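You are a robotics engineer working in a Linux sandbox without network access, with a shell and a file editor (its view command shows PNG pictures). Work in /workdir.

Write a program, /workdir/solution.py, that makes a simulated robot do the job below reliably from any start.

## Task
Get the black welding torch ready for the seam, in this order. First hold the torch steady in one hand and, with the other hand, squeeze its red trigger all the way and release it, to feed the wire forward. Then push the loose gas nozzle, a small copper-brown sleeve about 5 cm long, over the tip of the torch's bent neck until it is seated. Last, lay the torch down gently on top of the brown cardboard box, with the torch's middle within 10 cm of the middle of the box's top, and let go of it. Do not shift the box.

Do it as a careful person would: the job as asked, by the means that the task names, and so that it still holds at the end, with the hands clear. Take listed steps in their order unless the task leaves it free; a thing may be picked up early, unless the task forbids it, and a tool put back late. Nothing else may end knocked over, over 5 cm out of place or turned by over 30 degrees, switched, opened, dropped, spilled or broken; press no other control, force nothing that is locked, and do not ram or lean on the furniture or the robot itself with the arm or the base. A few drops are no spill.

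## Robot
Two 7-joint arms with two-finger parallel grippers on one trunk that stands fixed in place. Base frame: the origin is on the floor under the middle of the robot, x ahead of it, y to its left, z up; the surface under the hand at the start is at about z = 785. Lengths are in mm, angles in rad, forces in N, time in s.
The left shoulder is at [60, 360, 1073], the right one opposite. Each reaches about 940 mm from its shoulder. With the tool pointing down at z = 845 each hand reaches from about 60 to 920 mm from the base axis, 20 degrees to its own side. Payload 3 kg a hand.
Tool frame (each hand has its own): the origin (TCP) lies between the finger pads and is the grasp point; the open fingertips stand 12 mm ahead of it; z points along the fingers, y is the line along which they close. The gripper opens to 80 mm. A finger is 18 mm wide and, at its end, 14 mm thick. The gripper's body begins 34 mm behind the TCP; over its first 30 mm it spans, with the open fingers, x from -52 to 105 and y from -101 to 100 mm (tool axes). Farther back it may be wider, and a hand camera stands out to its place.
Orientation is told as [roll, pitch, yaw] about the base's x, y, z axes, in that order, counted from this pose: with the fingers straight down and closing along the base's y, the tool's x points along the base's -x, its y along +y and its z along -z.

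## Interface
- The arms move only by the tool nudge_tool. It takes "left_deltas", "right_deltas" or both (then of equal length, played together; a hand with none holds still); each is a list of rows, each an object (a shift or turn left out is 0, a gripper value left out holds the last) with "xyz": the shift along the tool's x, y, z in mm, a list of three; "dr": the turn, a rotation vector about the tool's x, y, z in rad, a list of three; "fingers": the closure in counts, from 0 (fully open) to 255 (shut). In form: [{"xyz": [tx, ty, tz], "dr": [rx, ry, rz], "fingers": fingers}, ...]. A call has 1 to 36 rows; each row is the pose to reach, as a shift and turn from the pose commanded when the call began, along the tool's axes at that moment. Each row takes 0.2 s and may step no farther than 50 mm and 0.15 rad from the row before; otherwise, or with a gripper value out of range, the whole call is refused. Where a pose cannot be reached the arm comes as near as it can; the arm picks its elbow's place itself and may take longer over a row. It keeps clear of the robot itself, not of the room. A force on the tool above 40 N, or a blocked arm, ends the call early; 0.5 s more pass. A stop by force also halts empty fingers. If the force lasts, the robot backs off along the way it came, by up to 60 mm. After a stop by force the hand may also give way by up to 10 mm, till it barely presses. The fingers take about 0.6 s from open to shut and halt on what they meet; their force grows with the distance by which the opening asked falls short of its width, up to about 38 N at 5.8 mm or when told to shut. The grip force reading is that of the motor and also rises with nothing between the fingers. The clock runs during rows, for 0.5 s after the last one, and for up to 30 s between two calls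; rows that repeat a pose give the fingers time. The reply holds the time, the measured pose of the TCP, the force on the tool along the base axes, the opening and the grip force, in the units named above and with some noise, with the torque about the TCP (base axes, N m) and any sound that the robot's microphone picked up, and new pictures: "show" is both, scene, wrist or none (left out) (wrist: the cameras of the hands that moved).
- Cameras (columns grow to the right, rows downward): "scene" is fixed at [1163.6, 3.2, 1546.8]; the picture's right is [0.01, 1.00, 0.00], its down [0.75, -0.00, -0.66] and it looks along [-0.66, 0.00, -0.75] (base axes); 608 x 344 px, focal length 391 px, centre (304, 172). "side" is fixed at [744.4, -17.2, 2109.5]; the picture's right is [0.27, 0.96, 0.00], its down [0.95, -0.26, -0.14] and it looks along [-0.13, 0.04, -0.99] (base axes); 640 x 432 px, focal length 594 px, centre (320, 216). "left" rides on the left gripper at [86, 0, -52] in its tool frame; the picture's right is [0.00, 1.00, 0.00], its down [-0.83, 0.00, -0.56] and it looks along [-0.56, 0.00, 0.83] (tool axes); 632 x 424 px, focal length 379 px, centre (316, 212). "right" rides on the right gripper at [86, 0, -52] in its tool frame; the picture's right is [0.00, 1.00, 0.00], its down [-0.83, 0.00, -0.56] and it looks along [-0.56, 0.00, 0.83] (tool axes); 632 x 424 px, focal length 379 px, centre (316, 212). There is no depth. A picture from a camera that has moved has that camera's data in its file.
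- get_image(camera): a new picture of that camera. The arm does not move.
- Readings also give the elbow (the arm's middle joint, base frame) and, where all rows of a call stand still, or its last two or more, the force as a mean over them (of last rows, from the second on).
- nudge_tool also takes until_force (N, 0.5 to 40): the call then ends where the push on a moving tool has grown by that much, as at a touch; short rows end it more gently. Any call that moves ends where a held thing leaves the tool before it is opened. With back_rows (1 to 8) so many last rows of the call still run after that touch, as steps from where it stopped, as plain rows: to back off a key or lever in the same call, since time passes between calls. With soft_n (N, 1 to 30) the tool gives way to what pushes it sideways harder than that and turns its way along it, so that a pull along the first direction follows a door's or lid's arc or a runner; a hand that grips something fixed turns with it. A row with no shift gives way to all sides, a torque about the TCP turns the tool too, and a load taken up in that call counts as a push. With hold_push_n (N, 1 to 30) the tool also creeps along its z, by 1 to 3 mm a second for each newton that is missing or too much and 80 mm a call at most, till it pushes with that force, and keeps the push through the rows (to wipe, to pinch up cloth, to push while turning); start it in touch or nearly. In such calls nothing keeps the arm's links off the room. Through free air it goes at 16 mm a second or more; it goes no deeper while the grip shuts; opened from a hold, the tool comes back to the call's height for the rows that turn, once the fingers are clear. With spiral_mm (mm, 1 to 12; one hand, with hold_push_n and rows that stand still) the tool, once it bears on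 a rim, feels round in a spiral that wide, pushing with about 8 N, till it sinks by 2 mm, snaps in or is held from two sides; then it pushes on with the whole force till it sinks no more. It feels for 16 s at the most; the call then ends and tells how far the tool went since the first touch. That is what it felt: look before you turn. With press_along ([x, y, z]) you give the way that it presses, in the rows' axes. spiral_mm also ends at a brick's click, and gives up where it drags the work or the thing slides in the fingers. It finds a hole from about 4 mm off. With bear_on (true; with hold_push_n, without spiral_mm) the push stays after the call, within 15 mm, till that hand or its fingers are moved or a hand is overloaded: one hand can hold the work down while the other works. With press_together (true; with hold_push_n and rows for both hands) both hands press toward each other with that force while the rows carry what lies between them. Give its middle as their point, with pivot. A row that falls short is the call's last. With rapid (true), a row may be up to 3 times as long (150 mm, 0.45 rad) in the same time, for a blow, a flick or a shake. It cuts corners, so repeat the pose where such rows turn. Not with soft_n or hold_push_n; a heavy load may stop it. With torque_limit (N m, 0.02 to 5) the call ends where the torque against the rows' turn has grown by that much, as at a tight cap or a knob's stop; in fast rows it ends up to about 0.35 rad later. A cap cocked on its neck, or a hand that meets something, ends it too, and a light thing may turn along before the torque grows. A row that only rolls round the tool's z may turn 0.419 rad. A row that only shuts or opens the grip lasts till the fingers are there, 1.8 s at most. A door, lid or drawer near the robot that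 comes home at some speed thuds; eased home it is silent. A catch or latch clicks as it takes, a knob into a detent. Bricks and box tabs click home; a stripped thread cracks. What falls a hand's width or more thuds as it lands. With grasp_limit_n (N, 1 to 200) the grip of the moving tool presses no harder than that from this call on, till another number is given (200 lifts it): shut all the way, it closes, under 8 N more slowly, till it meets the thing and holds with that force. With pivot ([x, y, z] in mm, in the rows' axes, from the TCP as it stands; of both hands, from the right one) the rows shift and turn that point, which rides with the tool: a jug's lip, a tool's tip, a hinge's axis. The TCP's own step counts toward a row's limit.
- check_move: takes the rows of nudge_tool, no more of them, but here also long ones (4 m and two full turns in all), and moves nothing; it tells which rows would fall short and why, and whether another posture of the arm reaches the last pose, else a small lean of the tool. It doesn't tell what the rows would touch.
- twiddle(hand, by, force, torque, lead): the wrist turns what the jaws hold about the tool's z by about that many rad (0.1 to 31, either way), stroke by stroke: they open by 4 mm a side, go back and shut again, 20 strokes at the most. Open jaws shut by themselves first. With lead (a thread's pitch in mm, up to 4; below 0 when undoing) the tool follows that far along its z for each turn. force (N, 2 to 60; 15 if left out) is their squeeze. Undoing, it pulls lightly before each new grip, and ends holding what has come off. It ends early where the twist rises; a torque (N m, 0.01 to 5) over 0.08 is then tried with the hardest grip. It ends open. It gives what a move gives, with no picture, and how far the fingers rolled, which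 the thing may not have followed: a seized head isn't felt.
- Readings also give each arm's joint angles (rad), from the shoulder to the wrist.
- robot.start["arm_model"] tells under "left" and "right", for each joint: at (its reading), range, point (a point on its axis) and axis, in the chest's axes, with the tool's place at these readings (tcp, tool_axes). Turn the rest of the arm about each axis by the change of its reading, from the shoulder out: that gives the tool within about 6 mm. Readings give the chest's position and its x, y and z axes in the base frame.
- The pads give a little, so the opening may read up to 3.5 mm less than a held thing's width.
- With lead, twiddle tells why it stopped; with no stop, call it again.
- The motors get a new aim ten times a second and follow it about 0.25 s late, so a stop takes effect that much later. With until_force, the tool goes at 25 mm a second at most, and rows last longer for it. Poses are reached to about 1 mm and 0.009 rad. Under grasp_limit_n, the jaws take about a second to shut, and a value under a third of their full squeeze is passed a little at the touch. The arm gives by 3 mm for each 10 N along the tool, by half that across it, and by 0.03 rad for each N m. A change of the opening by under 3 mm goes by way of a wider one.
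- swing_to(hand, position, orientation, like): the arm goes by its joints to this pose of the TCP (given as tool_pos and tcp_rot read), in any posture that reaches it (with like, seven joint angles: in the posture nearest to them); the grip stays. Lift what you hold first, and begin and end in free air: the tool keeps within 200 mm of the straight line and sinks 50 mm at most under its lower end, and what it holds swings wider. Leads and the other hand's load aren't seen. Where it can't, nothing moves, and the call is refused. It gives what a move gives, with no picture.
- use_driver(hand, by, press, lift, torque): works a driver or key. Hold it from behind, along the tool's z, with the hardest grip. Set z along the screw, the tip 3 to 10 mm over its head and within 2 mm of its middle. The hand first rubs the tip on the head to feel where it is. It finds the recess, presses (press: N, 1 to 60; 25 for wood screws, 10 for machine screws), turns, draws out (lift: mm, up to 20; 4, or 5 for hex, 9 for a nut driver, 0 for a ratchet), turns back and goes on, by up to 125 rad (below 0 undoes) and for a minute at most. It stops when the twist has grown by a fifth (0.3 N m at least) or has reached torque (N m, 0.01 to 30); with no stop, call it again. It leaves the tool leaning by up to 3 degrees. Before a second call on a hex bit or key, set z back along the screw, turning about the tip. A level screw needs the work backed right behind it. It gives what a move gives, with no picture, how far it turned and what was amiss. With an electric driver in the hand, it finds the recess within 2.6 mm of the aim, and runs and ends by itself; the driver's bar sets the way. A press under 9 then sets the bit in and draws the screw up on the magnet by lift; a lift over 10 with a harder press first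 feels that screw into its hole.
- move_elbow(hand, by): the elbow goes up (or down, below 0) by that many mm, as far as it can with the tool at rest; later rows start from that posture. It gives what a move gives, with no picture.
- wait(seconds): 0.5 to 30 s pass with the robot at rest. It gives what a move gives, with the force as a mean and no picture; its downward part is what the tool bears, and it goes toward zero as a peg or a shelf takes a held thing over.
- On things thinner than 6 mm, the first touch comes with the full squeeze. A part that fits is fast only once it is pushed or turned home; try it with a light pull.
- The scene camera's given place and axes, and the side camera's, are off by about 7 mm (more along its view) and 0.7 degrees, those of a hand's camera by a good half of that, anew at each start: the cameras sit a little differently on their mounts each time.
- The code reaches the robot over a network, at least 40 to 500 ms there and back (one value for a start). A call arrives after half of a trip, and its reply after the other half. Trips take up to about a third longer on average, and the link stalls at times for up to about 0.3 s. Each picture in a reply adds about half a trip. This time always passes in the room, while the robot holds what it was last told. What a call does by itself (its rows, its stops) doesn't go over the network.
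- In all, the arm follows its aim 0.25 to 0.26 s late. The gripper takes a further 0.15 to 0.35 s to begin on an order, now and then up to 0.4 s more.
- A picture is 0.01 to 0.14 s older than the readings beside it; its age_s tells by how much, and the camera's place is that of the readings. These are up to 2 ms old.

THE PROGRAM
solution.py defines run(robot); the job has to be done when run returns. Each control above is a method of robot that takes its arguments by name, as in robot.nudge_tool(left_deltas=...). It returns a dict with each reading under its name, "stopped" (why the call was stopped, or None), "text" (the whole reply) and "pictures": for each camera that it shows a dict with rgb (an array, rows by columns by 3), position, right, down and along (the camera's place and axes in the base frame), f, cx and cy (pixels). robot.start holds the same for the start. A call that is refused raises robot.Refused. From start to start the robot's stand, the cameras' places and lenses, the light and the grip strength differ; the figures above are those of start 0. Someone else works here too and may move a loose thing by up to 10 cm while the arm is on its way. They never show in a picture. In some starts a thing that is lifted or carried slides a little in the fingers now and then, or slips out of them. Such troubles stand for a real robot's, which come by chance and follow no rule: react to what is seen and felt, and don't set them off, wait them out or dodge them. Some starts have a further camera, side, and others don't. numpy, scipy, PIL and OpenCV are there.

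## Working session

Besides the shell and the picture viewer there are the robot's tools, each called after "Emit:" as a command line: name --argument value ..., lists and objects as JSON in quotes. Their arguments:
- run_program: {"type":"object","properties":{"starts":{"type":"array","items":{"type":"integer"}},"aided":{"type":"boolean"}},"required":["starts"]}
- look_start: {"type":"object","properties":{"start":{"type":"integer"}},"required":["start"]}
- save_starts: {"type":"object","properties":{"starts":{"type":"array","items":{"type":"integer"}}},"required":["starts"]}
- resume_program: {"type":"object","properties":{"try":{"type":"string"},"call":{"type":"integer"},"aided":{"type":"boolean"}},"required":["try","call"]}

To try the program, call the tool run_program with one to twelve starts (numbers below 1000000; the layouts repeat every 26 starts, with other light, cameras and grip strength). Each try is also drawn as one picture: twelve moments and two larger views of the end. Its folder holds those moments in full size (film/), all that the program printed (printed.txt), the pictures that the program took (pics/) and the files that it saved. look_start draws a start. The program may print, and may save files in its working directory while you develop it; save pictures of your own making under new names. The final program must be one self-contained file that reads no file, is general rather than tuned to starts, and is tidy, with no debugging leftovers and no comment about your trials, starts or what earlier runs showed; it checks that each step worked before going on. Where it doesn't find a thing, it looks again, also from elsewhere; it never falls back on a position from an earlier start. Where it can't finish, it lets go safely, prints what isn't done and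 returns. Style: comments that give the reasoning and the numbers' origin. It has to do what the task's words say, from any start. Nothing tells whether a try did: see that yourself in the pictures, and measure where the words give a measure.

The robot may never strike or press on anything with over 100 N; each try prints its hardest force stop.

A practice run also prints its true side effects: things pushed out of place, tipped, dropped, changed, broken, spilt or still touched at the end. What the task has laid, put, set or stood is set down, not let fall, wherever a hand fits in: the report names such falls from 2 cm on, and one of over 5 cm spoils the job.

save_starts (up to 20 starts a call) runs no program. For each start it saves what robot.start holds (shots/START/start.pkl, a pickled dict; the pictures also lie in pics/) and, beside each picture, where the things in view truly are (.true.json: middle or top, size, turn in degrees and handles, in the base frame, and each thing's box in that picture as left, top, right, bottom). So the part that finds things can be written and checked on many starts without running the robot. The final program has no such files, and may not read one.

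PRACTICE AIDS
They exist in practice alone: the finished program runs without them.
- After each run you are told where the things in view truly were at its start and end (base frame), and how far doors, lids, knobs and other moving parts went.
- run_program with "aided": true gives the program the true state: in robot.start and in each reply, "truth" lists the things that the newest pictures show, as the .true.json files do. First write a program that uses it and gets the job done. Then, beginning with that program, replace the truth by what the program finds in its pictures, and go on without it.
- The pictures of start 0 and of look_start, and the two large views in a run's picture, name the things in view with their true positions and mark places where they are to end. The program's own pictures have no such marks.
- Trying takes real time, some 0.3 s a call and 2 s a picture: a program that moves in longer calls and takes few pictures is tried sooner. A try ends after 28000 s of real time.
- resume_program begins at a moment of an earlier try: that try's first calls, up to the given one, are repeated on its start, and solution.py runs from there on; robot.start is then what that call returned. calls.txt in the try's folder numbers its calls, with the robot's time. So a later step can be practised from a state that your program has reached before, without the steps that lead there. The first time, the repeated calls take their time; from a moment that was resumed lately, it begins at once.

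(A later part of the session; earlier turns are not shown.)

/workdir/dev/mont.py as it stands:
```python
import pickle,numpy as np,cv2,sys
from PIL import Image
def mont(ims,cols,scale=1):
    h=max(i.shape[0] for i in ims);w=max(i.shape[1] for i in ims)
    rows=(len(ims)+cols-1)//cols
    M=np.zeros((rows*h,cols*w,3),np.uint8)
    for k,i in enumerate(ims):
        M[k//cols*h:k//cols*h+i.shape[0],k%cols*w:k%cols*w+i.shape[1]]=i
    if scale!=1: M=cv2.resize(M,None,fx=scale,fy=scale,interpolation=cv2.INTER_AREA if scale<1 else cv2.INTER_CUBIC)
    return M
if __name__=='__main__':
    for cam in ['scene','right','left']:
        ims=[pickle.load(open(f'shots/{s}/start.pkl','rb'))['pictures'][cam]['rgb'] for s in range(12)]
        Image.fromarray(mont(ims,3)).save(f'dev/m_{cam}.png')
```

View /workdir/dev/v.png

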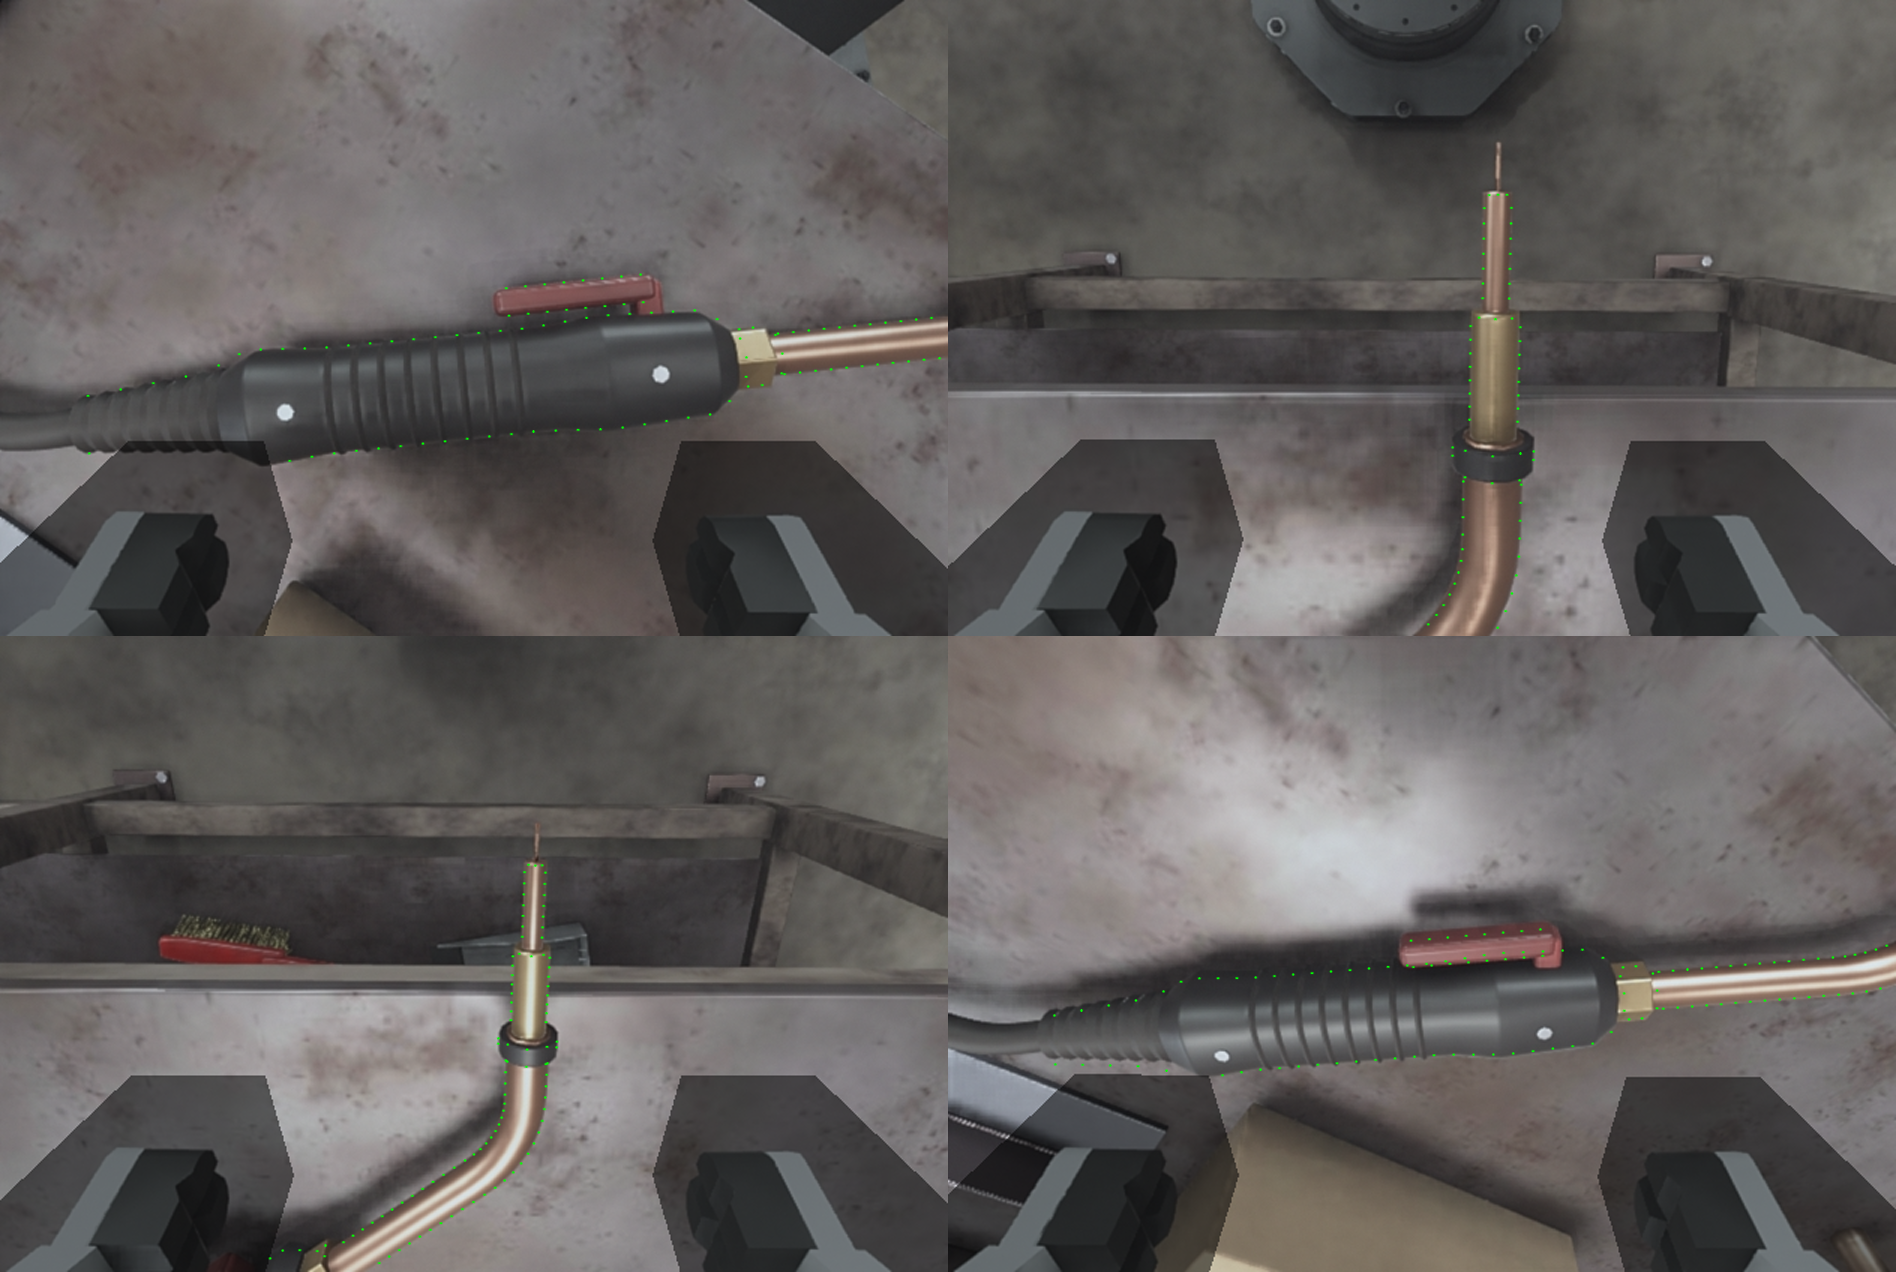

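```bash
cd /workdir; ls -la . dev runs; cat dev/p1_base.py dev/p2_shapes.py
```

```text
.:
total 32
drwxr-xr-x  7 agent agent 4096 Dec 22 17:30 .
drwxr-xr-x 22 root  root  4096 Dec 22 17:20 ..
drwxr-xr-x  2 agent agent 4096 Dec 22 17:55 dev
drwxr-xr-x  2 agent agent 4096 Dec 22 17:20 pics
drwxr-xr-x 15 agent agent 4096 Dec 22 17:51 runs
drwxr-xr-x 28 agent agent 4096 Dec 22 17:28 shots
-rw-r--r--  1 agent agent 3694 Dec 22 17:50 solution.py
drwxr-xr-x  3 agent agent 4096 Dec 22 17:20 start0

dev:
total 13156
drwxr-xr-x 2 agent agent    4096 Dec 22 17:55 .
drwxr-xr-x 7 agent agent    4096 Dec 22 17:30 ..
-rw-r--r-- 1 agent agent    2779 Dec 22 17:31 cal.py
-rw-r--r-- 1 agent agent     831 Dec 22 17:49 col.py
-rw-r--r-- 1 agent agent    1557 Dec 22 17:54 dv.py
-rw-r--r-- 1 agent agent     821 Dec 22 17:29 e1.py
-rw-r--r-- 1 agent agent     995 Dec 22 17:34 e2.py
-rw-r--r-- 1 agent agent    1546 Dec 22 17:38 e3.py
-rw-r--r-- 1 agent agent    1966 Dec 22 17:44 e4.py
-rw-r--r-- 1 agent agent     529 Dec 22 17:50 e5.py
-rw-r--r-- 1 agent agent    1583 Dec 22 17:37 kin.py
-rw-r--r-- 1 agent agent    3165 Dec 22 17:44 lib0.py
-rw-r--r-- 1 agent agent 3670050 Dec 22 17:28 m_left.png
-rw-r--r-- 1 agent agent 4036747 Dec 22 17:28 m_right.png
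-rw-r--r-- 1 agent agent 3614673 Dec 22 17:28 m_scene.png
-rw-r--r-- 1 agent agent    2724 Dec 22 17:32 meas.py
-rw-r--r-- 1 agent agent     692 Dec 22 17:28 mont.py
-rw-r--r-- 1 agent agent    1621 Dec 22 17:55 mounts.pkl
-rw-r--r-- 1 agent agent    2020 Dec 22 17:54 p1_base.py
-rw-r--r-- 1 agent agent    5384 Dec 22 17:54 p2_shapes.py
-rw-r--r-- 1 agent agent   14644 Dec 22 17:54 p3_vision.py
-rw-r--r-- 1 agent agent     514 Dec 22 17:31 show.py
-rw-r--r-- 1 agent agent    1347 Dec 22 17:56 t.py
-rw-r--r-- 1 agent agent 2040681 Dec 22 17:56 v.png

runs:
total 60
drwxr-xr-x 15 agent agent 4096 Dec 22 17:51 .
drwxr-xr-x  7 agent agent 4096 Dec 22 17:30 ..
drwxr-xr-x  4 agent agent 4096 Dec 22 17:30 003_start0
drwxr-xr-x  4 agent agent 4096 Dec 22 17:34 004_start0
drwxr-xr-x  4 agent agent 4096 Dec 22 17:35 005_start0
drwxr-xr-x  4 agent agent 4096 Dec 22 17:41 006_start0
drwxr-xr-x  4 agent agent 4096 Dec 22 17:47 007_start0
drwxr-xr-x  4 agent agent 4096 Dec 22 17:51 008_start101
drwxr-xr-x  4 agent agent 4096 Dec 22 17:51 008_start102
drwxr-xr-x  4 agent agent 4096 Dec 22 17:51 008_start103
drwxr-xr-x  4 agent agent 4096 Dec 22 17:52 008_start104
drwxr-xr-x  4 agent agent 4096 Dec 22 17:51 008_start105
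drwxr-xr-x  4 agent agent 4096 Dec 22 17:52 008_start106
drwxr-xr-x  4 agent agent 4096 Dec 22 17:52 008_start107
drwxr-xr-x  4 agent agent 4096 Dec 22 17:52 008_start108
"""Feed the wire of a welding torch, push its gas nozzle on and lay it on the carton.

Lengths are in mm, angles in rad, forces in N.  A pose is a pair (place, axes); the
axes are the columns of a 3 x 3 matrix, in the robot's base frame.
"""
from collections import namedtuple

import cv2
import numpy as np
from scipy.ndimage import maximum_filter
from scipy.optimize import least_squares
from scipy.spatial.transform import Rotation

# ----------------------------------------------------------------------------- geometry

X, Y, Z = np.eye(3)
DOWN = np.diag([-1.0, 1.0, -1.0])  # the tool's axes at roll = pitch = yaw = 0


class Trouble(Exception):
    """A step did not work; the text says what was seen or felt."""


def unit(v):
    v = np.asarray(v, float)
    return v / np.maximum(np.linalg.norm(v, axis=-1, keepdims=True), 1e-9)


def turn(vector):
    """The matrix (or matrices) of a rotation vector."""
    return Rotation.from_rotvec(np.asarray(vector, float)).as_matrix()


def turn_of(matrix):
    return Rotation.from_matrix(matrix).as_rotvec()


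def axes(z, x):
    """Right-handed axes with this z, and with x as near to the given one as can be."""
    z = unit(z)
    x = unit(x - z * np.dot(x, z))
    return np.column_stack([x, np.cross(z, x), z])


def heading(v):
    return np.arctan2(v[1], v[0])


class Pose(namedtuple("Pose", "p R")):
    def at(self, local):
        """Points given in this frame, in the base frame."""
        return self.p + np.asarray(local, float) @ self.R.T

    def local(self, points):
        return (np.asarray(points, float) - self.p) @ self.R

    def __mul__(self, other):
        return Pose(self.at(other.p), self.R @ other.R)

    def inverse(self):
        return Pose(-self.p @ self.R, self.R.T)

    def shifted(self, by):
        return Pose(self.p + by, self.R)

    def turned(self, vector, about):
        """This pose after a turn (base axes) about a point."""
        Q = turn(vector)
        return Pose(about + Q @ (self.p - about), Q @ self.R)


# ------------------------------------------------------------------- the things' shapes

DARK, WARM, RED, PLAIN = range(4)  # how a part looks; PLAIN: told by its outline alone


class Shape:
    """A thing as a chain of round slices, for drawing its outline from any side.

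    parts: (look, function of s giving the centre line, [(s, radius), ...], spacing).
    rims:  (centre, axis, radius, face) of sharp circular edges; face is +1 or -1 where
           the whole circle shows from that end of the axis, and 0 for a mere seam.
    """

    def __init__(self, parts, rims):
        rows = []
        for look, line, profile, spacing in parts:
            s_at, r_at = np.transpose(profile)
            count = max(2, round((s_at[-1] - s_at[0]) / spacing))
            for s in s_at[0] + (np.arange(count) + 0.5) / count * (s_at[-1] - s_at[0]):
                slope = np.interp(s + 0.5, s_at, r_at) - np.interp(s - 0.5, s_at, r_at)
                along = unit(line(s + 0.1) - line(s - 0.1))
                rows.append([*line(s), *along, np.interp(s, s_at, r_at), slope, look])
        rows = np.array(rows)
        self.centre, self.along = rows[:, :3], rows[:, 3:6]
        self.radius, self.slope, self.look = rows[:, 6], rows[:, 7], rows[:, 8].astype(int)
        self.rims = [np.array(column, float) for column in zip(*rims)]

    def outline(self, eye):
        """Edge points, their directions and whether they show, all in the thing's frame.

        eye holds one place of the camera (in that frame) for each pose to be tried.
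        The two sides of all slices come first, then the rims.
        """
        ray = self.centre - eye[:, None]
        ray -= self.along * np.sum(ray * self.along, -1, keepdims=True)
        gap = np.linalg.norm(ray, axis=-1, keepdims=True)
        ray /= gap + 1e-9
        side = np.cross(self.along, ray)
        radius, slope = self.radius[:, None], self.slope[:, None]
        # From close by, the line of sight grazes a slice a little short of its middle.
        short = np.minimum(radius / (gap + 1e-9), 0.95)
        points, runs, shows = [], [], []
        for sign in (1, -1):
            out = sign * side * np.sqrt(1 - short ** 2) - ray * short
            points.append(self.centre + radius * out)
            runs.append(self.along + slope * out)
            shows.append(gap[..., 0] > 1.3 * self.radius)
        centre, axis, radius, face = self.rims
        back = eye[:, None] - centre
        ahead = np.sum(back * axis, -1)
        near = unit(back - axis * ahead[..., None])
        side = np.cross(axis, near)
        for angle in np.radians([0, 40, -40, 90, -90, 140, -140, 180]):
            points.append(centre + radius[:, None] * (near * np.cos(angle) + side * np.sin(angle)))
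            runs.append(side * np.cos(angle) - near * np.sin(angle))
            facing = ahead * face / np.linalg.norm(back, axis=-1)
            shows.append(facing > 0.3 if abs(angle) > 1 else (facing > -0.3) | (face == 0))
        return np.concatenate(points, 1), np.concatenate(runs, 1), np.concatenate(shows, 1)


# The torch's frame: x runs along the handle toward the neck, from the front screw; y is
# the side of the trigger, to which the neck also bends.  The sizes were measured in
# top views of the torch, taken with a calibrated hand camera.
HANDLE_RADIUS = 17.5
BEND, BEND_RADIUS = np.radians(50), 40.0
KNEE = np.array([125.4, 0.0, 0.0])  # where the handle's axis and the tip's axis meet
TIP_AXIS = np.array([np.cos(BEND), np.sin(BEND), 0.0])
COLLAR_BACK, COLLAR, HOLDER_END, TIP_END = 38.2, 44.2, 72.5, 97.6  # along the tip's axis


def handle_line(s):
    return s * X


def tip_line(s):
    return KNEE + s * TIP_AXIS


def bend_line(s):
    start = KNEE - BEND_RADIUS * np.tan(BEND / 2) * X
    return start + BEND_RADIUS * (np.sin(s / BEND_RADIUS) * X + (1 - np.cos(s / BEND_RADIUS)) * Y)


def make_torch():
    lead_in = BEND_RADIUS * np.tan(BEND / 2)
    handle = [(-138, 13), (-125, 18.5), (-102, 16.7), (-36, 16.3), (-12, 18), (21, 16.5), (29, 10.5)]
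    return Shape(
        [(DARK, handle_line, [(-182, 8.5), (-140, 12.5)], 10),
         (DARK, handle_line, handle, 7),
         (RED, lambda s: s * X + 25.3 * Y, [(-44, 4.4), (5, 4.4)], 6),
         (WARM, handle_line, [(30, 9.2), (39, 9.2)], 4),
         (WARM, handle_line, [(42, 6.5), (KNEE[0] - lead_in, 6.5)], 5),
         (WARM, bend_line, [(0, 6.5), (BEND * BEND_RADIUS, 6.5)], 4),
         (WARM, tip_line, [(lead_in, 6.5), (COLLAR_BACK - 2, 6.5)], 4),
         (DARK, tip_line, [(COLLAR_BACK + 1, 9), (COLLAR - 1, 9)], 2),
         (WARM, tip_line, [(COLLAR + 3, 5.3), (HOLDER_END - 1, 5.3)], 3),
         (WARM, tip_line, [(HOLDER_END + 2, 2.8), (TIP_END - 1, 2.8)], 3)],
        [(29 * X, X, 9.2, 0), (40 * X, X, 9.2, 0),
         (tip_line(COLLAR_BACK), TIP_AXIS, 9, 0), (tip_line(COLLAR), TIP_AXIS, 9, 0),
         (tip_line(HOLDER_END), TIP_AXIS, 5.3, 0), (tip_line(TIP_END), TIP_AXIS, 2.8, 0)])


TORCH = make_torch()

# The nozzle's frame: z runs from its narrow end to its mouth, the wide end, which goes
# onto the torch first and on which it stands.  Measured like the torch.
NOZZLE_LENGTH, NOZZLE_RADIUS = 53.0, 9.0
NOZZLE = Shape(
    [(WARM, lambda s: s * Z, [(1, 7.3), (18, NOZZLE_RADIUS), (NOZZLE_LENGTH - 1, NOZZLE_RADIUS)], 2.5)],
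    [(0 * Z, Z, 7.2, -1), (0 * Z, Z, 5.7, -1), (NOZZLE_LENGTH * Z, Z, NOZZLE_RADIUS, 1)])
```

```bash
cd /workdir; cat dev/p3_vision.py dev/dv.py
```

```text
# ----------------------------------------------------------------------------- pictures

def ramp(value, low, high):
    return np.clip((value - low) / (high - low), 0, 1)


class View:
    """A picture with its camera.  mount is the correction of the camera's given pose."""

    def __init__(self, picture, mount=np.zeros(6), hidden=()):
        self.picture = picture
        u, _, vt = np.linalg.svd(np.column_stack([picture[k] for k in ("right", "down", "along")]))
        self.given = Pose(np.array(picture["position"], float), u @ vt)
        self.f = picture["f"]
        self.middle = np.array([picture["cx"], picture["cy"]]) - 0.5
        self.height, self.width = picture["rgb"].shape[:2]
        self.set_mount(mount)
        # Logarithms make contrasts independent of the exposure, and taking off the
        # picture's median removes the colour cast.
        self.log = np.log(picture["rgb"].astype(np.float32) + 8)
        self.log -= np.median(self.log[::4, ::4].reshape(-1, 3), 0)
        self.clear = np.ones((self.height, self.width), np.uint8)
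        for corners in hidden:
            pixels, depth = self.project(corners)
            if depth.min() > 5:
                cv2.fillConvexPoly(self.clear, cv2.convexHull(pixels.round().astype(np.int32)), 0)
        self.cache = {}

    def set_mount(self, mount):
        self.camera = self.given * Pose(mount[:3], turn(mount[3:6]))

    def project(self, points):
        seen = self.camera.local(points)
        return self.middle + self.f * seen[..., :2] / np.maximum(seen[..., 2:], 1), seen[..., 2]

    def on_level(self, pixels, z):
        """Where the lines of sight through these pixels meet the level z."""
        rays = np.column_stack([(pixels - self.middle) / self.f, np.ones(len(pixels))]) @ self.camera.R.T
        return self.camera.p + rays * ((z - self.camera.p[2]) / rays[:, 2:])

    def shows(self, pixels, depth):
        u, v = pixels[..., 0], pixels[..., 1]
        inside = (depth > 15) & (u > 2) & (u < self.width - 3) & (v > 2) & (v < self.height - 3)
        return inside & (self.pick(self.clear, pixels) > 0)

    def pick(self, image, pixels):
        u = np.clip(pixels[..., 0] + 0.5, 0, self.width - 1).astype(np.int32)
        v = np.clip(pixels[..., 1] + 0.5, 0, self.height - 1).astype(np.int32)
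        return image[v, u]

    def channels(self, blur):
        """Brightness, red over green and green over blue."""
        red, green, blue = cv2.split(cv2.GaussianBlur(self.log, (0, 0), blur))
        return (red + green + blue) / 3, red - green, green - blue

    def contrast(self):
        """Three channels for finding edges; colour differences are small, so count more."""
        if "contrast" not in self.cache:
            bright, (_, red, yellow) = self.channels(0.7)[0], self.channels(1.2)
            self.cache["contrast"] = cv2.merge([bright, 2 * red, 2 * yellow])
        return self.cache["contrast"]

    def cues(self, blur=0):
        """Edge direction (as a doubled angle, 2 channels) and how DARK, WARM and RED it is."""
        if 0 not in self.cache:
            du, dv = (cv2.Sobel(self.contrast(), cv2.CV_32F, *d, scale=1 / 8) for d in ((1, 0), (0, 1)))
            a, b = (du * du - dv * dv).sum(2), 2 * (du * dv).sum(2)
            # Steps of over about 4 % a pixel count alike; the table's stains stay below.
            strength = np.hypot(a, b) + 0.04 ** 2
            bright, red, yellow = self.channels(1.0)
            dark = ramp(-bright, 0.1, 0.4) * (1 - ramp(red, 0.1, 0.2))
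            warm = ramp(red + yellow, 0.05, 0.22)
            self.cache[0] = np.dstack([a / strength, b / strength, dark, warm, ramp(red, 0.15, 0.32)])
        if blur not in self.cache:
            soft = np.dstack([cv2.GaussianBlur(c, (0, 0), blur) for c in np.moveaxis(self.cache[0], 2, 0)])
            soft[..., :2] *= np.hypot(1, blur / 1.5)  # gives a line back the height it lost
            self.cache[blur] = soft
        return self.cache[blur]


class Map:
    """A grid of square cells on a level plane; rows run along x, columns along y."""

    def __init__(self, middle, half, cell):
        self.corner, self.cell = np.asarray(middle, float)[:2] - half, cell
        self.size = int(2 * half / cell)

    def to_pixels(self, view, z):
        """The homography from (column, row) to the view's pixels."""
        lens = np.array([[view.f, 0, view.middle[0]], [0, view.f, view.middle[1]], [0, 0, 1]])
        origin = np.append(self.corner, z) - view.camera.p
        return lens @ view.camera.R.T @ np.column_stack([self.cell * Y, self.cell * X, origin])

    def draw(self, view, image, z):
        """The image laid on the level z, and the cells that the view shows."""
        H, size = self.to_pixels(view, z), (self.size, self.size)
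        flags = cv2.INTER_LINEAR | cv2.WARP_INVERSE_MAP
        rows, columns = np.ogrid[:self.size, :self.size]
        seen = cv2.warpPerspective(view.clear.astype(np.float32), H, size, flags=flags) > 0.99
        seen &= H[2, 0] * columns + H[2, 1] * rows + H[2, 2] > 0
        return cv2.warpPerspective(image, H, size, flags=flags, borderMode=cv2.BORDER_REPLICATE), seen

    def place(self, row, column):
        return self.corner + self.cell * np.stack([row, column], -1)


def peaks(score, spacing, count):
    """Rows and columns of the highest local maxima."""
    rows, columns = np.nonzero((score == maximum_filter(score, spacing)) & (score > 0))
    order = np.argsort(-score[rows, columns])[:count]
    return zip(rows[order], columns[order])


def match_stains(first, second, grid, z):
    """Pixel pairs that show the same patch of the table's stains in two views."""
    layers = []
    for view in (first, second):
        image, seen = grid.draw(view, view.log.mean(2), z)
        image = cv2.GaussianBlur(image, (0, 0), 1) - cv2.GaussianBlur(image, (0, 0), 5)
        layers.append((image, seen))
    (a, seen_a), (b, seen_b) = layers
    half, reach = 14, 16  # in cells: the patch, and how far a camera's error may move it
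    size = 2 * (half + reach) + 1
    usable = cv2.erode((seen_a & seen_b).astype(np.uint8), np.ones((size, size), np.uint8), borderValue=0)
    pairs = []
    for row, column in np.argwhere(usable[::20, ::20]) * 20:
        patch = a[row - half:row + half + 1, column - half:column + half + 1]
        field = b[row - half - reach:row + half + reach + 1, column - half - reach:column + half + reach + 1]
        fit = cv2.matchTemplate(field, patch, cv2.TM_CCOEFF_NORMED)
        _, best, _, (i, j) = cv2.minMaxLoc(fit)
        if best < 0.7 or not (0 < i < 2 * reach and 0 < j < 2 * reach):
            continue
        n = fit[j - 1:j + 2, i - 1:i + 2].astype(float)
        cross = (n[2, 2] + n[0, 0] - n[0, 2] - n[2, 0]) / 4
        bend = -np.array([[n[1, 0] + n[1, 2] - 2 * best, cross], [cross, n[0, 1] + n[2, 1] - 2 * best]])
        if np.linalg.eigvalsh(bend)[0] < 0.02:  # a straight edge fixes only one direction
            continue
        fine = np.linalg.solve(bend, [(n[1, 2] - n[1, 0]) / 2, (n[2, 1] - n[0, 1]) / 2])
        pairs.append([[column, row], [column + i - reach + fine[0], row + j - reach + fine[1]]])
    if not pairs:
        return np.zeros((0, 2)), np.zeros((0, 2))
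    pairs = np.array(pairs, float)
    return [cv2.perspectiveTransform(pairs[None, :, k], grid.to_pixels(view, z))[0]
            for k, view in enumerate((first, second))]


def calibrate(views, middle, table):
    """A hand camera's true seat on its mount, and the table's height.

    The seat is off by some 4 mm, far too much for the nozzle.  But the table's stains
    must fall on the same spots from whichever side the hand looks at them, and that
    fixes it to a few tenths of a mm.  Returns (mount, table, matches that agree).
    """
    grid = Map(middle, 280, 0.8)
    x = np.zeros(7)
    spread = np.array([6, 6, 6, 0.01, 0.01, 0.01, 3])
    for _ in range(2):
        matches = [(a, b, *match_stains(a, b, grid, table + x[6]))
                   for k, a in enumerate(views) for b in views[:k]]

        def misses(x):
            for view in views:
                view.set_mount(x[:6])
            return np.concatenate([(a.on_level(p, table + x[6]) - b.on_level(q, table + x[6]))[:, :2]
                                   for a, b, p, q in matches])

        for scale in (2.0, 0.3):  # things that stand on the table give false matches
            x = least_squares(lambda x: np.append(misses(x), 0.3 * x / spread), x,
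                              x_scale=spread, loss="cauchy", f_scale=scale).x
        agreeing = int(np.sum(np.linalg.norm(misses(x), axis=1) < 0.5))
    return x[:6], table + x[6], agreeing


# ---------------------------------------------------------- fitting a shape to pictures

def project_outline(shape, view, p, R):
    """The outline in a view for many poses: pixels, unit normals, and whether they show."""
    points, runs, shows = shape.outline(np.einsum("ni,nij->nj", view.camera.p - p, R))
    to_base = R.transpose(0, 2, 1)
    pixels, depth = view.project(p[:, None] + points @ to_base)
    run = view.project(p[:, None] + (points + 0.5 * runs) @ to_base)[0] - pixels
    return points, pixels, unit(run[..., ::-1] * [1, -1]), shows & view.shows(pixels, depth)


def likeness(shape, views, p, R, slack):
    """How well each pose fits the views, from 0 to about 1, forgiving slack mm of error.

    Half of it comes from edges that run along the outline, half from each slice having
    its part's colour.  What a view doesn't show counts as middling.
    """
    total, count = 0.0, len(shape.radius)
    looks = np.minimum(shape.look, RED)
    weight = np.where(shape.look == RED, 2.0, 1.0) * (shape.look != PLAIN)
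    for view in views:
        _, pixels, normal, shows = project_outline(shape, view, p, R)
        centres, depth = view.project(p[:, None] + shape.centre @ R.transpose(0, 2, 1))
        distance = np.median(depth.clip(40))
        blur = 2.0 ** np.clip(np.round(np.log2(slack * view.f / distance)), 0, 5)
        cues = view.cues(blur)
        cue = view.pick(cues, pixels)
        nu, nv = normal[..., 0], normal[..., 1]
        edge = np.clip(cue[..., 0] * (nu * nu - nv * nv) + cue[..., 1] * 2 * nu * nv, -0.3, 1)
        edge = np.where(shows, edge, 0.3)
        colour = np.take_along_axis(view.pick(cues, centres), 2 + looks[None, :, None], 2)[..., 0]
        colour = np.where(view.shows(centres, depth), colour, 0.4)
        total += 0.5 * edge[:, :2 * count].mean(1) + 0.5 * colour @ weight / weight.sum()
    return total / len(views)


def vary(pose, pivot, steps):
    """Poses for rows of steps: shifts and turns about a pivot, all in the thing's frame."""
    R = pose.R @ turn(steps[:, 3:])
    return pose.at(pivot + steps[:, :3]) - R @ pivot, R


def search(shape, views, guess, pivot, spread, slacks, tries=1500):
    """The best-fitting pose within about the spread (3 shifts, 3 turns) of a guess."""
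    random = np.random.default_rng(0)
    spread = np.asarray(spread, float)
    reach = np.sqrt(np.mean(np.cross(np.eye(3)[:, None], shape.centre - pivot) ** 2, 1).sum(1))
    steps = random.normal(size=(tries, 6)) * spread
    steps[0] = 0
    for slack in slacks:
        stride = np.minimum(spread, slack * np.append(np.ones(3), 1 / reach))
        for scale in (1.5, 0.7):
            score = likeness(shape, views, *vary(guess, pivot, steps), slack)
            score -= 0.004 * np.sum((steps / spread) ** 2, 1)
            best = steps[np.argsort(-score)[:8]]
            steps = np.repeat(best, 30, 0)
            steps += random.normal(size=steps.shape) * stride * scale * (np.arange(240) % 30 > 0)[:, None]
    p, R = vary(guess, pivot, best[:1])
    return Pose(p[0], R[0])


def find_edges(view, pixels, normal, reach):
    """How far along each normal the nearest clear edge lies (pixels), and its strength."""
    offsets = np.arange(-reach - 1, reach + 1.01, 0.5)
    profile = 0
    for aside in (-1.5, 0, 1.5):
        line = (pixels + aside * normal[:, ::-1] * [1, -1])[:, None] + offsets[:, None] * normal[:, None]
        profile = profile + cv2.remap(view.contrast(), line.astype(np.float32), None, cv2.INTER_LINEAR,
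                                      borderMode=cv2.BORDER_REPLICATE) / 3
    step = np.linalg.norm(profile[:, 2:] - profile[:, :-2], axis=2)
    before, here, after = step[:, :-2], step[:, 1:-1], step[:, 2:]
    offsets = offsets[2:-2]
    merit = np.sqrt(here) * ((here >= before) & (here > after)) * np.exp(-(offsets / reach) ** 2)
    at = np.arange(len(pixels)), merit.argmax(1)
    fine = 0.25 * (after[at] - before[at]) / np.maximum(2 * here[at] - before[at] - after[at], 1e-6)
    return offsets[at[1]] + fine, np.where(merit[at] > 0, here[at], 0)


def refine(shape, views, pose, pivot, spread, guess=None):
    """Moves the outline onto the edges, to a fraction of a pixel.

    The spread ties what the views leave open to the guess.  Returns the pose and the
    share of the visible outline that lies within a pixel of an edge.
    """
    guess = guess or pose
    spread = np.asarray(spread, float)
    nudges = np.diag([0.1, 0.1, 0.1, 0.001, 0.001, 0.001])
    for reach in (6, 5, 4, 3, 3, 2.5, 2.5):
        p, R = vary(pose, pivot, nudges)
        slopes, misses, weights = [], [], []
        for view in views:
            points, pixels, normal, shows = (a[0] for a in project_outline(shape, view, pose.p[None], pose.R[None]))
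            if shows.any():
                points, pixels, normal = points[shows], pixels[shows], normal[shows]
                miss, strength = find_edges(view, pixels, normal, reach)
                moved = view.project(p[:, None] + points @ R.transpose(0, 2, 1))[0] - pixels
                slopes.append(np.sum(moved * normal, -1).T / nudges.diagonal())
                misses.append(miss)
                weights.append(ramp(strength, 0.012, 0.06))
        if not misses:
            return pose, 0.0
        slopes, misses, weights = map(np.concatenate, (slopes, misses, weights))
        off = np.append(guess.local(pose.at(pivot)) - pivot, turn_of(guess.R.T @ pose.R))
        step = np.zeros(6)
        for _ in range(4):
            # Neighbouring edge points err alike, so together they count as a quarter.
            w = 0.25 * weights / (1 + ((misses - slopes @ step) / (0.35 * reach)) ** 2) ** 2
            step = np.linalg.solve(slopes.T * w @ slopes + np.diag(spread ** -2),
                                   slopes.T @ (w * misses) - off / spread ** 2)
        p, R = vary(pose, pivot, step[None])
        pose = Pose(p[0], R[0])
    return pose, float(np.mean((abs(misses - slopes @ step) < 1) & (weights > 0.2)))


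import sys,pickle,glob,time
sys.path.insert(0,'/workdir/dev')
from mont import mont
from PIL import Image
for f in sorted(glob.glob('/workdir/dev/p[0-9]_*.py')): exec(compile(open(f).read(),f,'exec'))
np.set_printoptions(precision=3,suppress=True,linewidth=170)
def rpy2R(r): return Rotation.from_euler('xyz',r).as_matrix()@DOWN
def toolpose(l,h): return Pose(np.array(l['last'][h+'_tool_pos']),rpy2R(l['last'][h+'_tcp_rot']))
def fingers_(pose,w):
    out=[]
    for s in (1,-1):
        out.append(pose.at([[x,s*y,z] for x in(-14,14) for y in (w/2-4,w/2+19) for z in (17,-14)]+[[x,s*y,-34] for x in (-15,15) for y in (w/2,w/2+32)]))
    return out
def mkview(l,mount=np.zeros(6)):
    h=l['cam']
    return View(l['pic'],mount,fingers_(toolpose(l,h),l['last'][h+'_gripper_width']) if h in('left','right') else ())
def overlay(view,items,scale=1,crop=None):
    im=view.picture['rgb'].copy(); im[view.clear==0]//=2
    im=cv2.resize(im,None,fx=scale,fy=scale,interpolation=cv2.INTER_CUBIC); allp=[]
    for shape,pose in items:
        _,px,n,sh=(a[0] for a in project_outline(shape,view,pose.p[None],pose.R[None]))
        for q in px[sh]: cv2.circle(im,tuple((((q+.5)*scale-.5)*16).round().astype(int).tolist()),10 if scale<2 else 14,(0,255,0),-1,cv2.LINE_AA,4)
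        allp+=list(px[sh])
    if crop and allp:
        c=(np.min(allp,0)+np.max(allp,0))/2*scale
        im=cv2.getRectSubPix(im,crop,tuple(c.round()))
    return im
def save(ims,cols,scale=1): Image.fromarray(mont(ims,cols,scale)).save('/workdir/dev/v.png')
def level(a): return turn(a*Z)
```

```bash
cd /workdir; cat dev/lib0.py dev/e4.py dev/e5.py dev/show.py; sed -n 1,80p dev/kin.py
```

```text
import numpy as np, cv2, pickle, time
from scipy.spatial.transform import Rotation as Rot
R0=np.diag([-1.,1,-1])
def rpy2R(r): return Rot.from_euler('xyz',r).as_matrix()@R0
def R2rpy(R): return Rot.from_matrix(R@R0).as_euler('xyz')
def rv(v): return Rot.from_rotvec(np.asarray(v,float)).as_matrix()
def unit(v): v=np.asarray(v,float); return v/np.linalg.norm(v)
class Bot:
    def __init__(s,robot):
        s.r=robot; s.last=robot.start; s.log=[]
    def pose(s,h): return np.array(s.last[h+'_tool_pos'],float), rpy2R(s.last[h+'_tcp_rot'])
    def rows(s,h,p,R,n=None,step=40,turn=.12):
        p0,Ra=s.pose(h)
        d=Ra.T@(np.asarray(p,float)-p0); w=Rot.from_matrix(Ra.T@R).as_rotvec()
        if n is None: n=max(1,int(np.ceil(max(np.linalg.norm(d)/step,np.linalg.norm(w)/turn))))
        return [dict(xyz=(d*k/n).tolist(),dr=(w*k/n).tolist()) for k in range(1,n+1)]
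    def move(s,h,p,R,fingers=None,step=40,turn=.12,hold=0,**kw):
        rows=s.rows(h,p,R,step=step,turn=turn)
        rows+= [dict(rows[-1]) for _ in range(hold)]
        if fingers is not None:
            for r in rows: r['fingers']=fingers
        s.last=s.r.nudge_tool(**{h+'_deltas':rows},**kw)
        q,Q=s.pose(h)
        print(h,'t',s.last['time_s'],'pos',q,'err',np.round(q-p,1),round(Rot.from_matrix(Q.T@R).magnitude(),3),'F',s.last[h+'_force'],'T',s.last[h+'_ft_torque'],'w',s.last[h+'_gripper_width'],s.last['stopped'])
        return s.last
    def grip(s,h,f,n=5,**kw):
        s.last=s.r.nudge_tool(**{h+'_deltas':[dict(fingers=f)]*n},**kw)
        print(h,'grip',s.last[h+'_gripper_width'],s.last[h+'_grip_force'],'F',s.last[h+'_force'],'T',s.last[h+'_ft_torque'],s.last['stopped'])
        return s.last
    def snap(s,c,tag=''):
        r=s.r.get_image(camera=c)
        s.log.append(dict(tag=tag,cam=c,pic=r['pictures'][c],last={k:v for k,v in s.last.items() if k!='pictures'},reply={k:v for k,v in r.items() if k!='pictures'}))
        return r
    def save(s): pickle.dump(s.log,open('log.pkl','wb'))
def look_pose(target,dist,yaw,pitch=0.,roll=0.):
    R=rv([0,0,yaw])@rv([0,pitch,0])@rv([roll,0,0])@R0
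    cam=np.asarray(target,float)-dist*(R@np.array([-.5628,0,.8266]))
    return cam-R@np.array([86.4,0,-51.6]),R
def frame(z,x):
    z=unit(z);x=unit(np.asarray(x,float)-z*np.dot(x,z));return np.c_[x,np.cross(z,x),z]
def az(a,e=0): a,e=np.radians([a,e]); return np.array([np.cos(a)*np.cos(e),np.sin(a)*np.cos(e),np.sin(e)])
def tr(b):
    for t in b.r.get_image(camera='side')['truth']:
        if t['name'] in('torch trigger','gas nozzle','welding torch'): print('   ',{k:v for k,v in t.items() if k in('name','centre','yaw','tilt','axis','pivot','now')})
def truth(b,cam='side'):
    return {t['name']:t for t in b.r.get_image(camera=cam)['truth']}
def torch_truth(b,cam='side'):
    T=truth(b,cam); g=T['torch trigger']; w=unit(g['axis']); pv=np.array(g['pivot'],float)
    c=np.array(T['welding torch']['centre'],float)
    return T,w,pv,c
def inhand(b):
    T,w,pv,c=torch_truth(b); p,R=b.pose('right')
    print('    in hand: w',(R.T@w).round(2),'pivot',(R.T@(pv-p)).round(),'T tool',(R.T@b.last['right_ft_torque']).round(2),'now',T['torch trigger']['now'])
def run(robot):
    b=Bot(robot);Z=np.array([0,0,1.])
    U=az(130.5);V=np.cross(Z,U);O=np.array([559.9,-55.8,803.5]);T=np.c_[U,V,Z]
    lean=np.radians(4);ug=-62
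    R=frame(-(Z*np.cos(lean)+V*np.sin(lean)),U)
    G=O+ug*U
    b.move('left',[560,330,1060],R0)
    b.move('right',G-100*R[:,2],R,fingers=70)
    b.move('right',G-25*R[:,2],R,step=20,hold=2)
    b.move('right',G,R,step=5,hold=2,until_force=6)
    b.grip('right',255)
    b.snap('right','gripped')
    for z in (10,30,100):
        b.move('right',G+z*Z,R,step=10,hold=3);inhand(b)
    rel=T.T@R
    G2=np.array([590,-60,945.])
    for a,r in ((145,0),(155,-30),(165,-60),(170,-90)):
        T2=np.c_[az(a),az(a+90),Z]@rv([np.radians(r),0,0])
        b.move('right',G2,T2@rel,step=20,turn=.08,hold=3);inhand(b)
    b.snap('scene','rolled');b.snap('right','rolled');print(b.last['right_joint angles'])
    Rl=frame(T2[:,2],T2[:,0]);P=G2+T2@[-28-ug,6,0]
    b.move('left',P+[0,200,40],frame(az(-90,-40),T2[:,0]))
    b.move('left',P+T2@[-40,0,-130],Rl,hold=2);b.snap('left','pre')
    b.move('left',P+T2@[0,0,-70],Rl,hold=2);b.snap('left','pre')
    b.move('left',P,Rl,step=10,hold=2,until_force=5);b.snap('left','at');b.snap('right','at');print(b.last['left_joint angles'])
    b.grip('left',80,n=2)
    b.grip('left',255,n=2);inhand(b)
    b.grip('left',0,n=2);inhand(b)
    b.move('left',P+T2@[0,0,-100],Rl,step=20)
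    b.move('left',P+T2@[170,50,-150],Rl,hold=2);b.snap('left','tip')
    b.move('left',P+[0,250,40],frame(az(-90,-40),T2[:,0]))
    for a,r in ((155,-30),(130,0),(110,0),(90,0),(75,0)):
        T2=np.c_[az(a),az(a+90),Z]@rv([np.radians(r),0,0])
        b.move('right',G2 if a>120 else [550,-60,900],T2@rel,step=20,turn=.08,hold=3);inhand(b)
    b.snap('side','work')
    b.move('right',[550,-60,800],T2@rel,step=10,until_force=8);inhand(b)
    b.grip('right',70);inhand(b)
    b.move('right',[550,-60,900],T2@rel);tr(b);b.snap('side','released');b.snap('scene','released')
    b.save()
def run(robot):
    b=Bot(robot)
    b.move('left',[480,380,1100],R0)
    for h,s,tg in (('right',-1,[560,-110,785]),('left',1,[600,190,785])):
        for k,(d,yaw,pitch,roll) in enumerate([(400,0,.55,0),(340,.8*s,.25,-.2*s),(340,-.7*s,.3,.15*s)]):
            p,R=look_pose(tg,d,yaw,pitch,roll)
            b.move(h,p,R,hold=1);b.snap(h,f'{h}{k}')
        p,R=look_pose([720,70*s-50,785],420,-.15*s,-.1)
        b.move(h,p,R,hold=1);b.snap(h,f'{h}3')
        b.move(h,[480,380*s,1100],R0)
    b.snap('side','end')
    b.save()
import sys,pickle,numpy as np
sys.path.insert(0,'/workdir/dev')
from mont import mont
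from PIL import Image
import cv2
L=pickle.load(open(sys.argv[1]+'/log.pkl','rb'))
idx=[int(a) for a in sys.argv[3].split(',')] if len(sys.argv)>3 else range(len(L))
ims=[]
for i in idx:
    im=L[i]['pic']['rgb'].copy(); cv2.putText(im,f"{i} {L[i]['tag']}",(5,16),0,.55,(255,255,0),1,cv2.LINE_AA); ims.append(im)
Image.fromarray(mont(ims,int(sys.argv[2]),float(sys.argv[4]) if len(sys.argv)>4 else 1)).save('/workdir/dev/v.png')
import pickle,numpy as np
exec(open('/workdir/dev/lib0.py').read())
from scipy.optimize import least_squares
S=pickle.load(open('/workdir/shots/0/start.pkl','rb'))
CH=np.array([0,0,1073.])
def fk(h,q,all=False):
    m=S['arm_model'][h];R=np.eye(3);t=np.zeros(3);pts=[]
    for a,p,q0,qi in zip(m['axis'],m['point'],m['at'],q):
        pts.append(R@p+t+CH)
        Q=rv(unit(a)*(qi-q0)); t=t+R@(np.array(p)-Q@p); R=R@Q
    out=R@m['tcp']+t+CH, R@np.array(m['tool_axes']).T
    return out+(pts,) if all else out
def ik(h,p,R,q0=None,w=.3):
    m=S['arm_model'][h];lo,hi=np.array(m['range']).T
    q0=np.array(m['at'] if q0 is None else q0); mid=(lo+hi)/2
    def res(q):
        a,B=fk(h,q); return np.r_[a-p,300*Rot.from_matrix(B.T@R).as_rotvec(),w*(q-q0),3*((q-mid)/(hi-lo)*2)**5]
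    r=least_squares(res,np.clip(q0,lo+1e-3,hi-1e-3),bounds=(lo,hi))
    return r.x,np.linalg.norm(r.fun[:6]),np.minimum(r.x-lo,hi-r.x).min()
def track(h,poses,q=None,n=8):
    q=np.array(S['arm_model'][h]['at']) if q is None else q
    for p,R in poses:
        a,A=fk(h,q);w=Rot.from_matrix(A.T@R).as_rotvec();worst=0
        for k in range(1,n+1):
            q,e,m=ik(h,a+(np.array(p)-a)*k/n,A@rv(w*k/n),q,3);worst=max(worst,e)
        pts=fk(h,q,True)[2]
        print(h,np.round(p),q.round(2),'err %.1f margin %.2f'%(worst,m),'elbow',pts[3].round(),'wrist',pts[4].round())
    return q
def frame(z,x):
    z=unit(z);x=unit(np.asarray(x,float)-z*np.dot(x,z));return np.c_[x,np.cross(z,x),z]
def az(a,e=0): a,e=np.radians([a,e]); return np.array([np.cos(a)*np.cos(e),np.sin(a)*np.cos(e),np.sin(e)])
```

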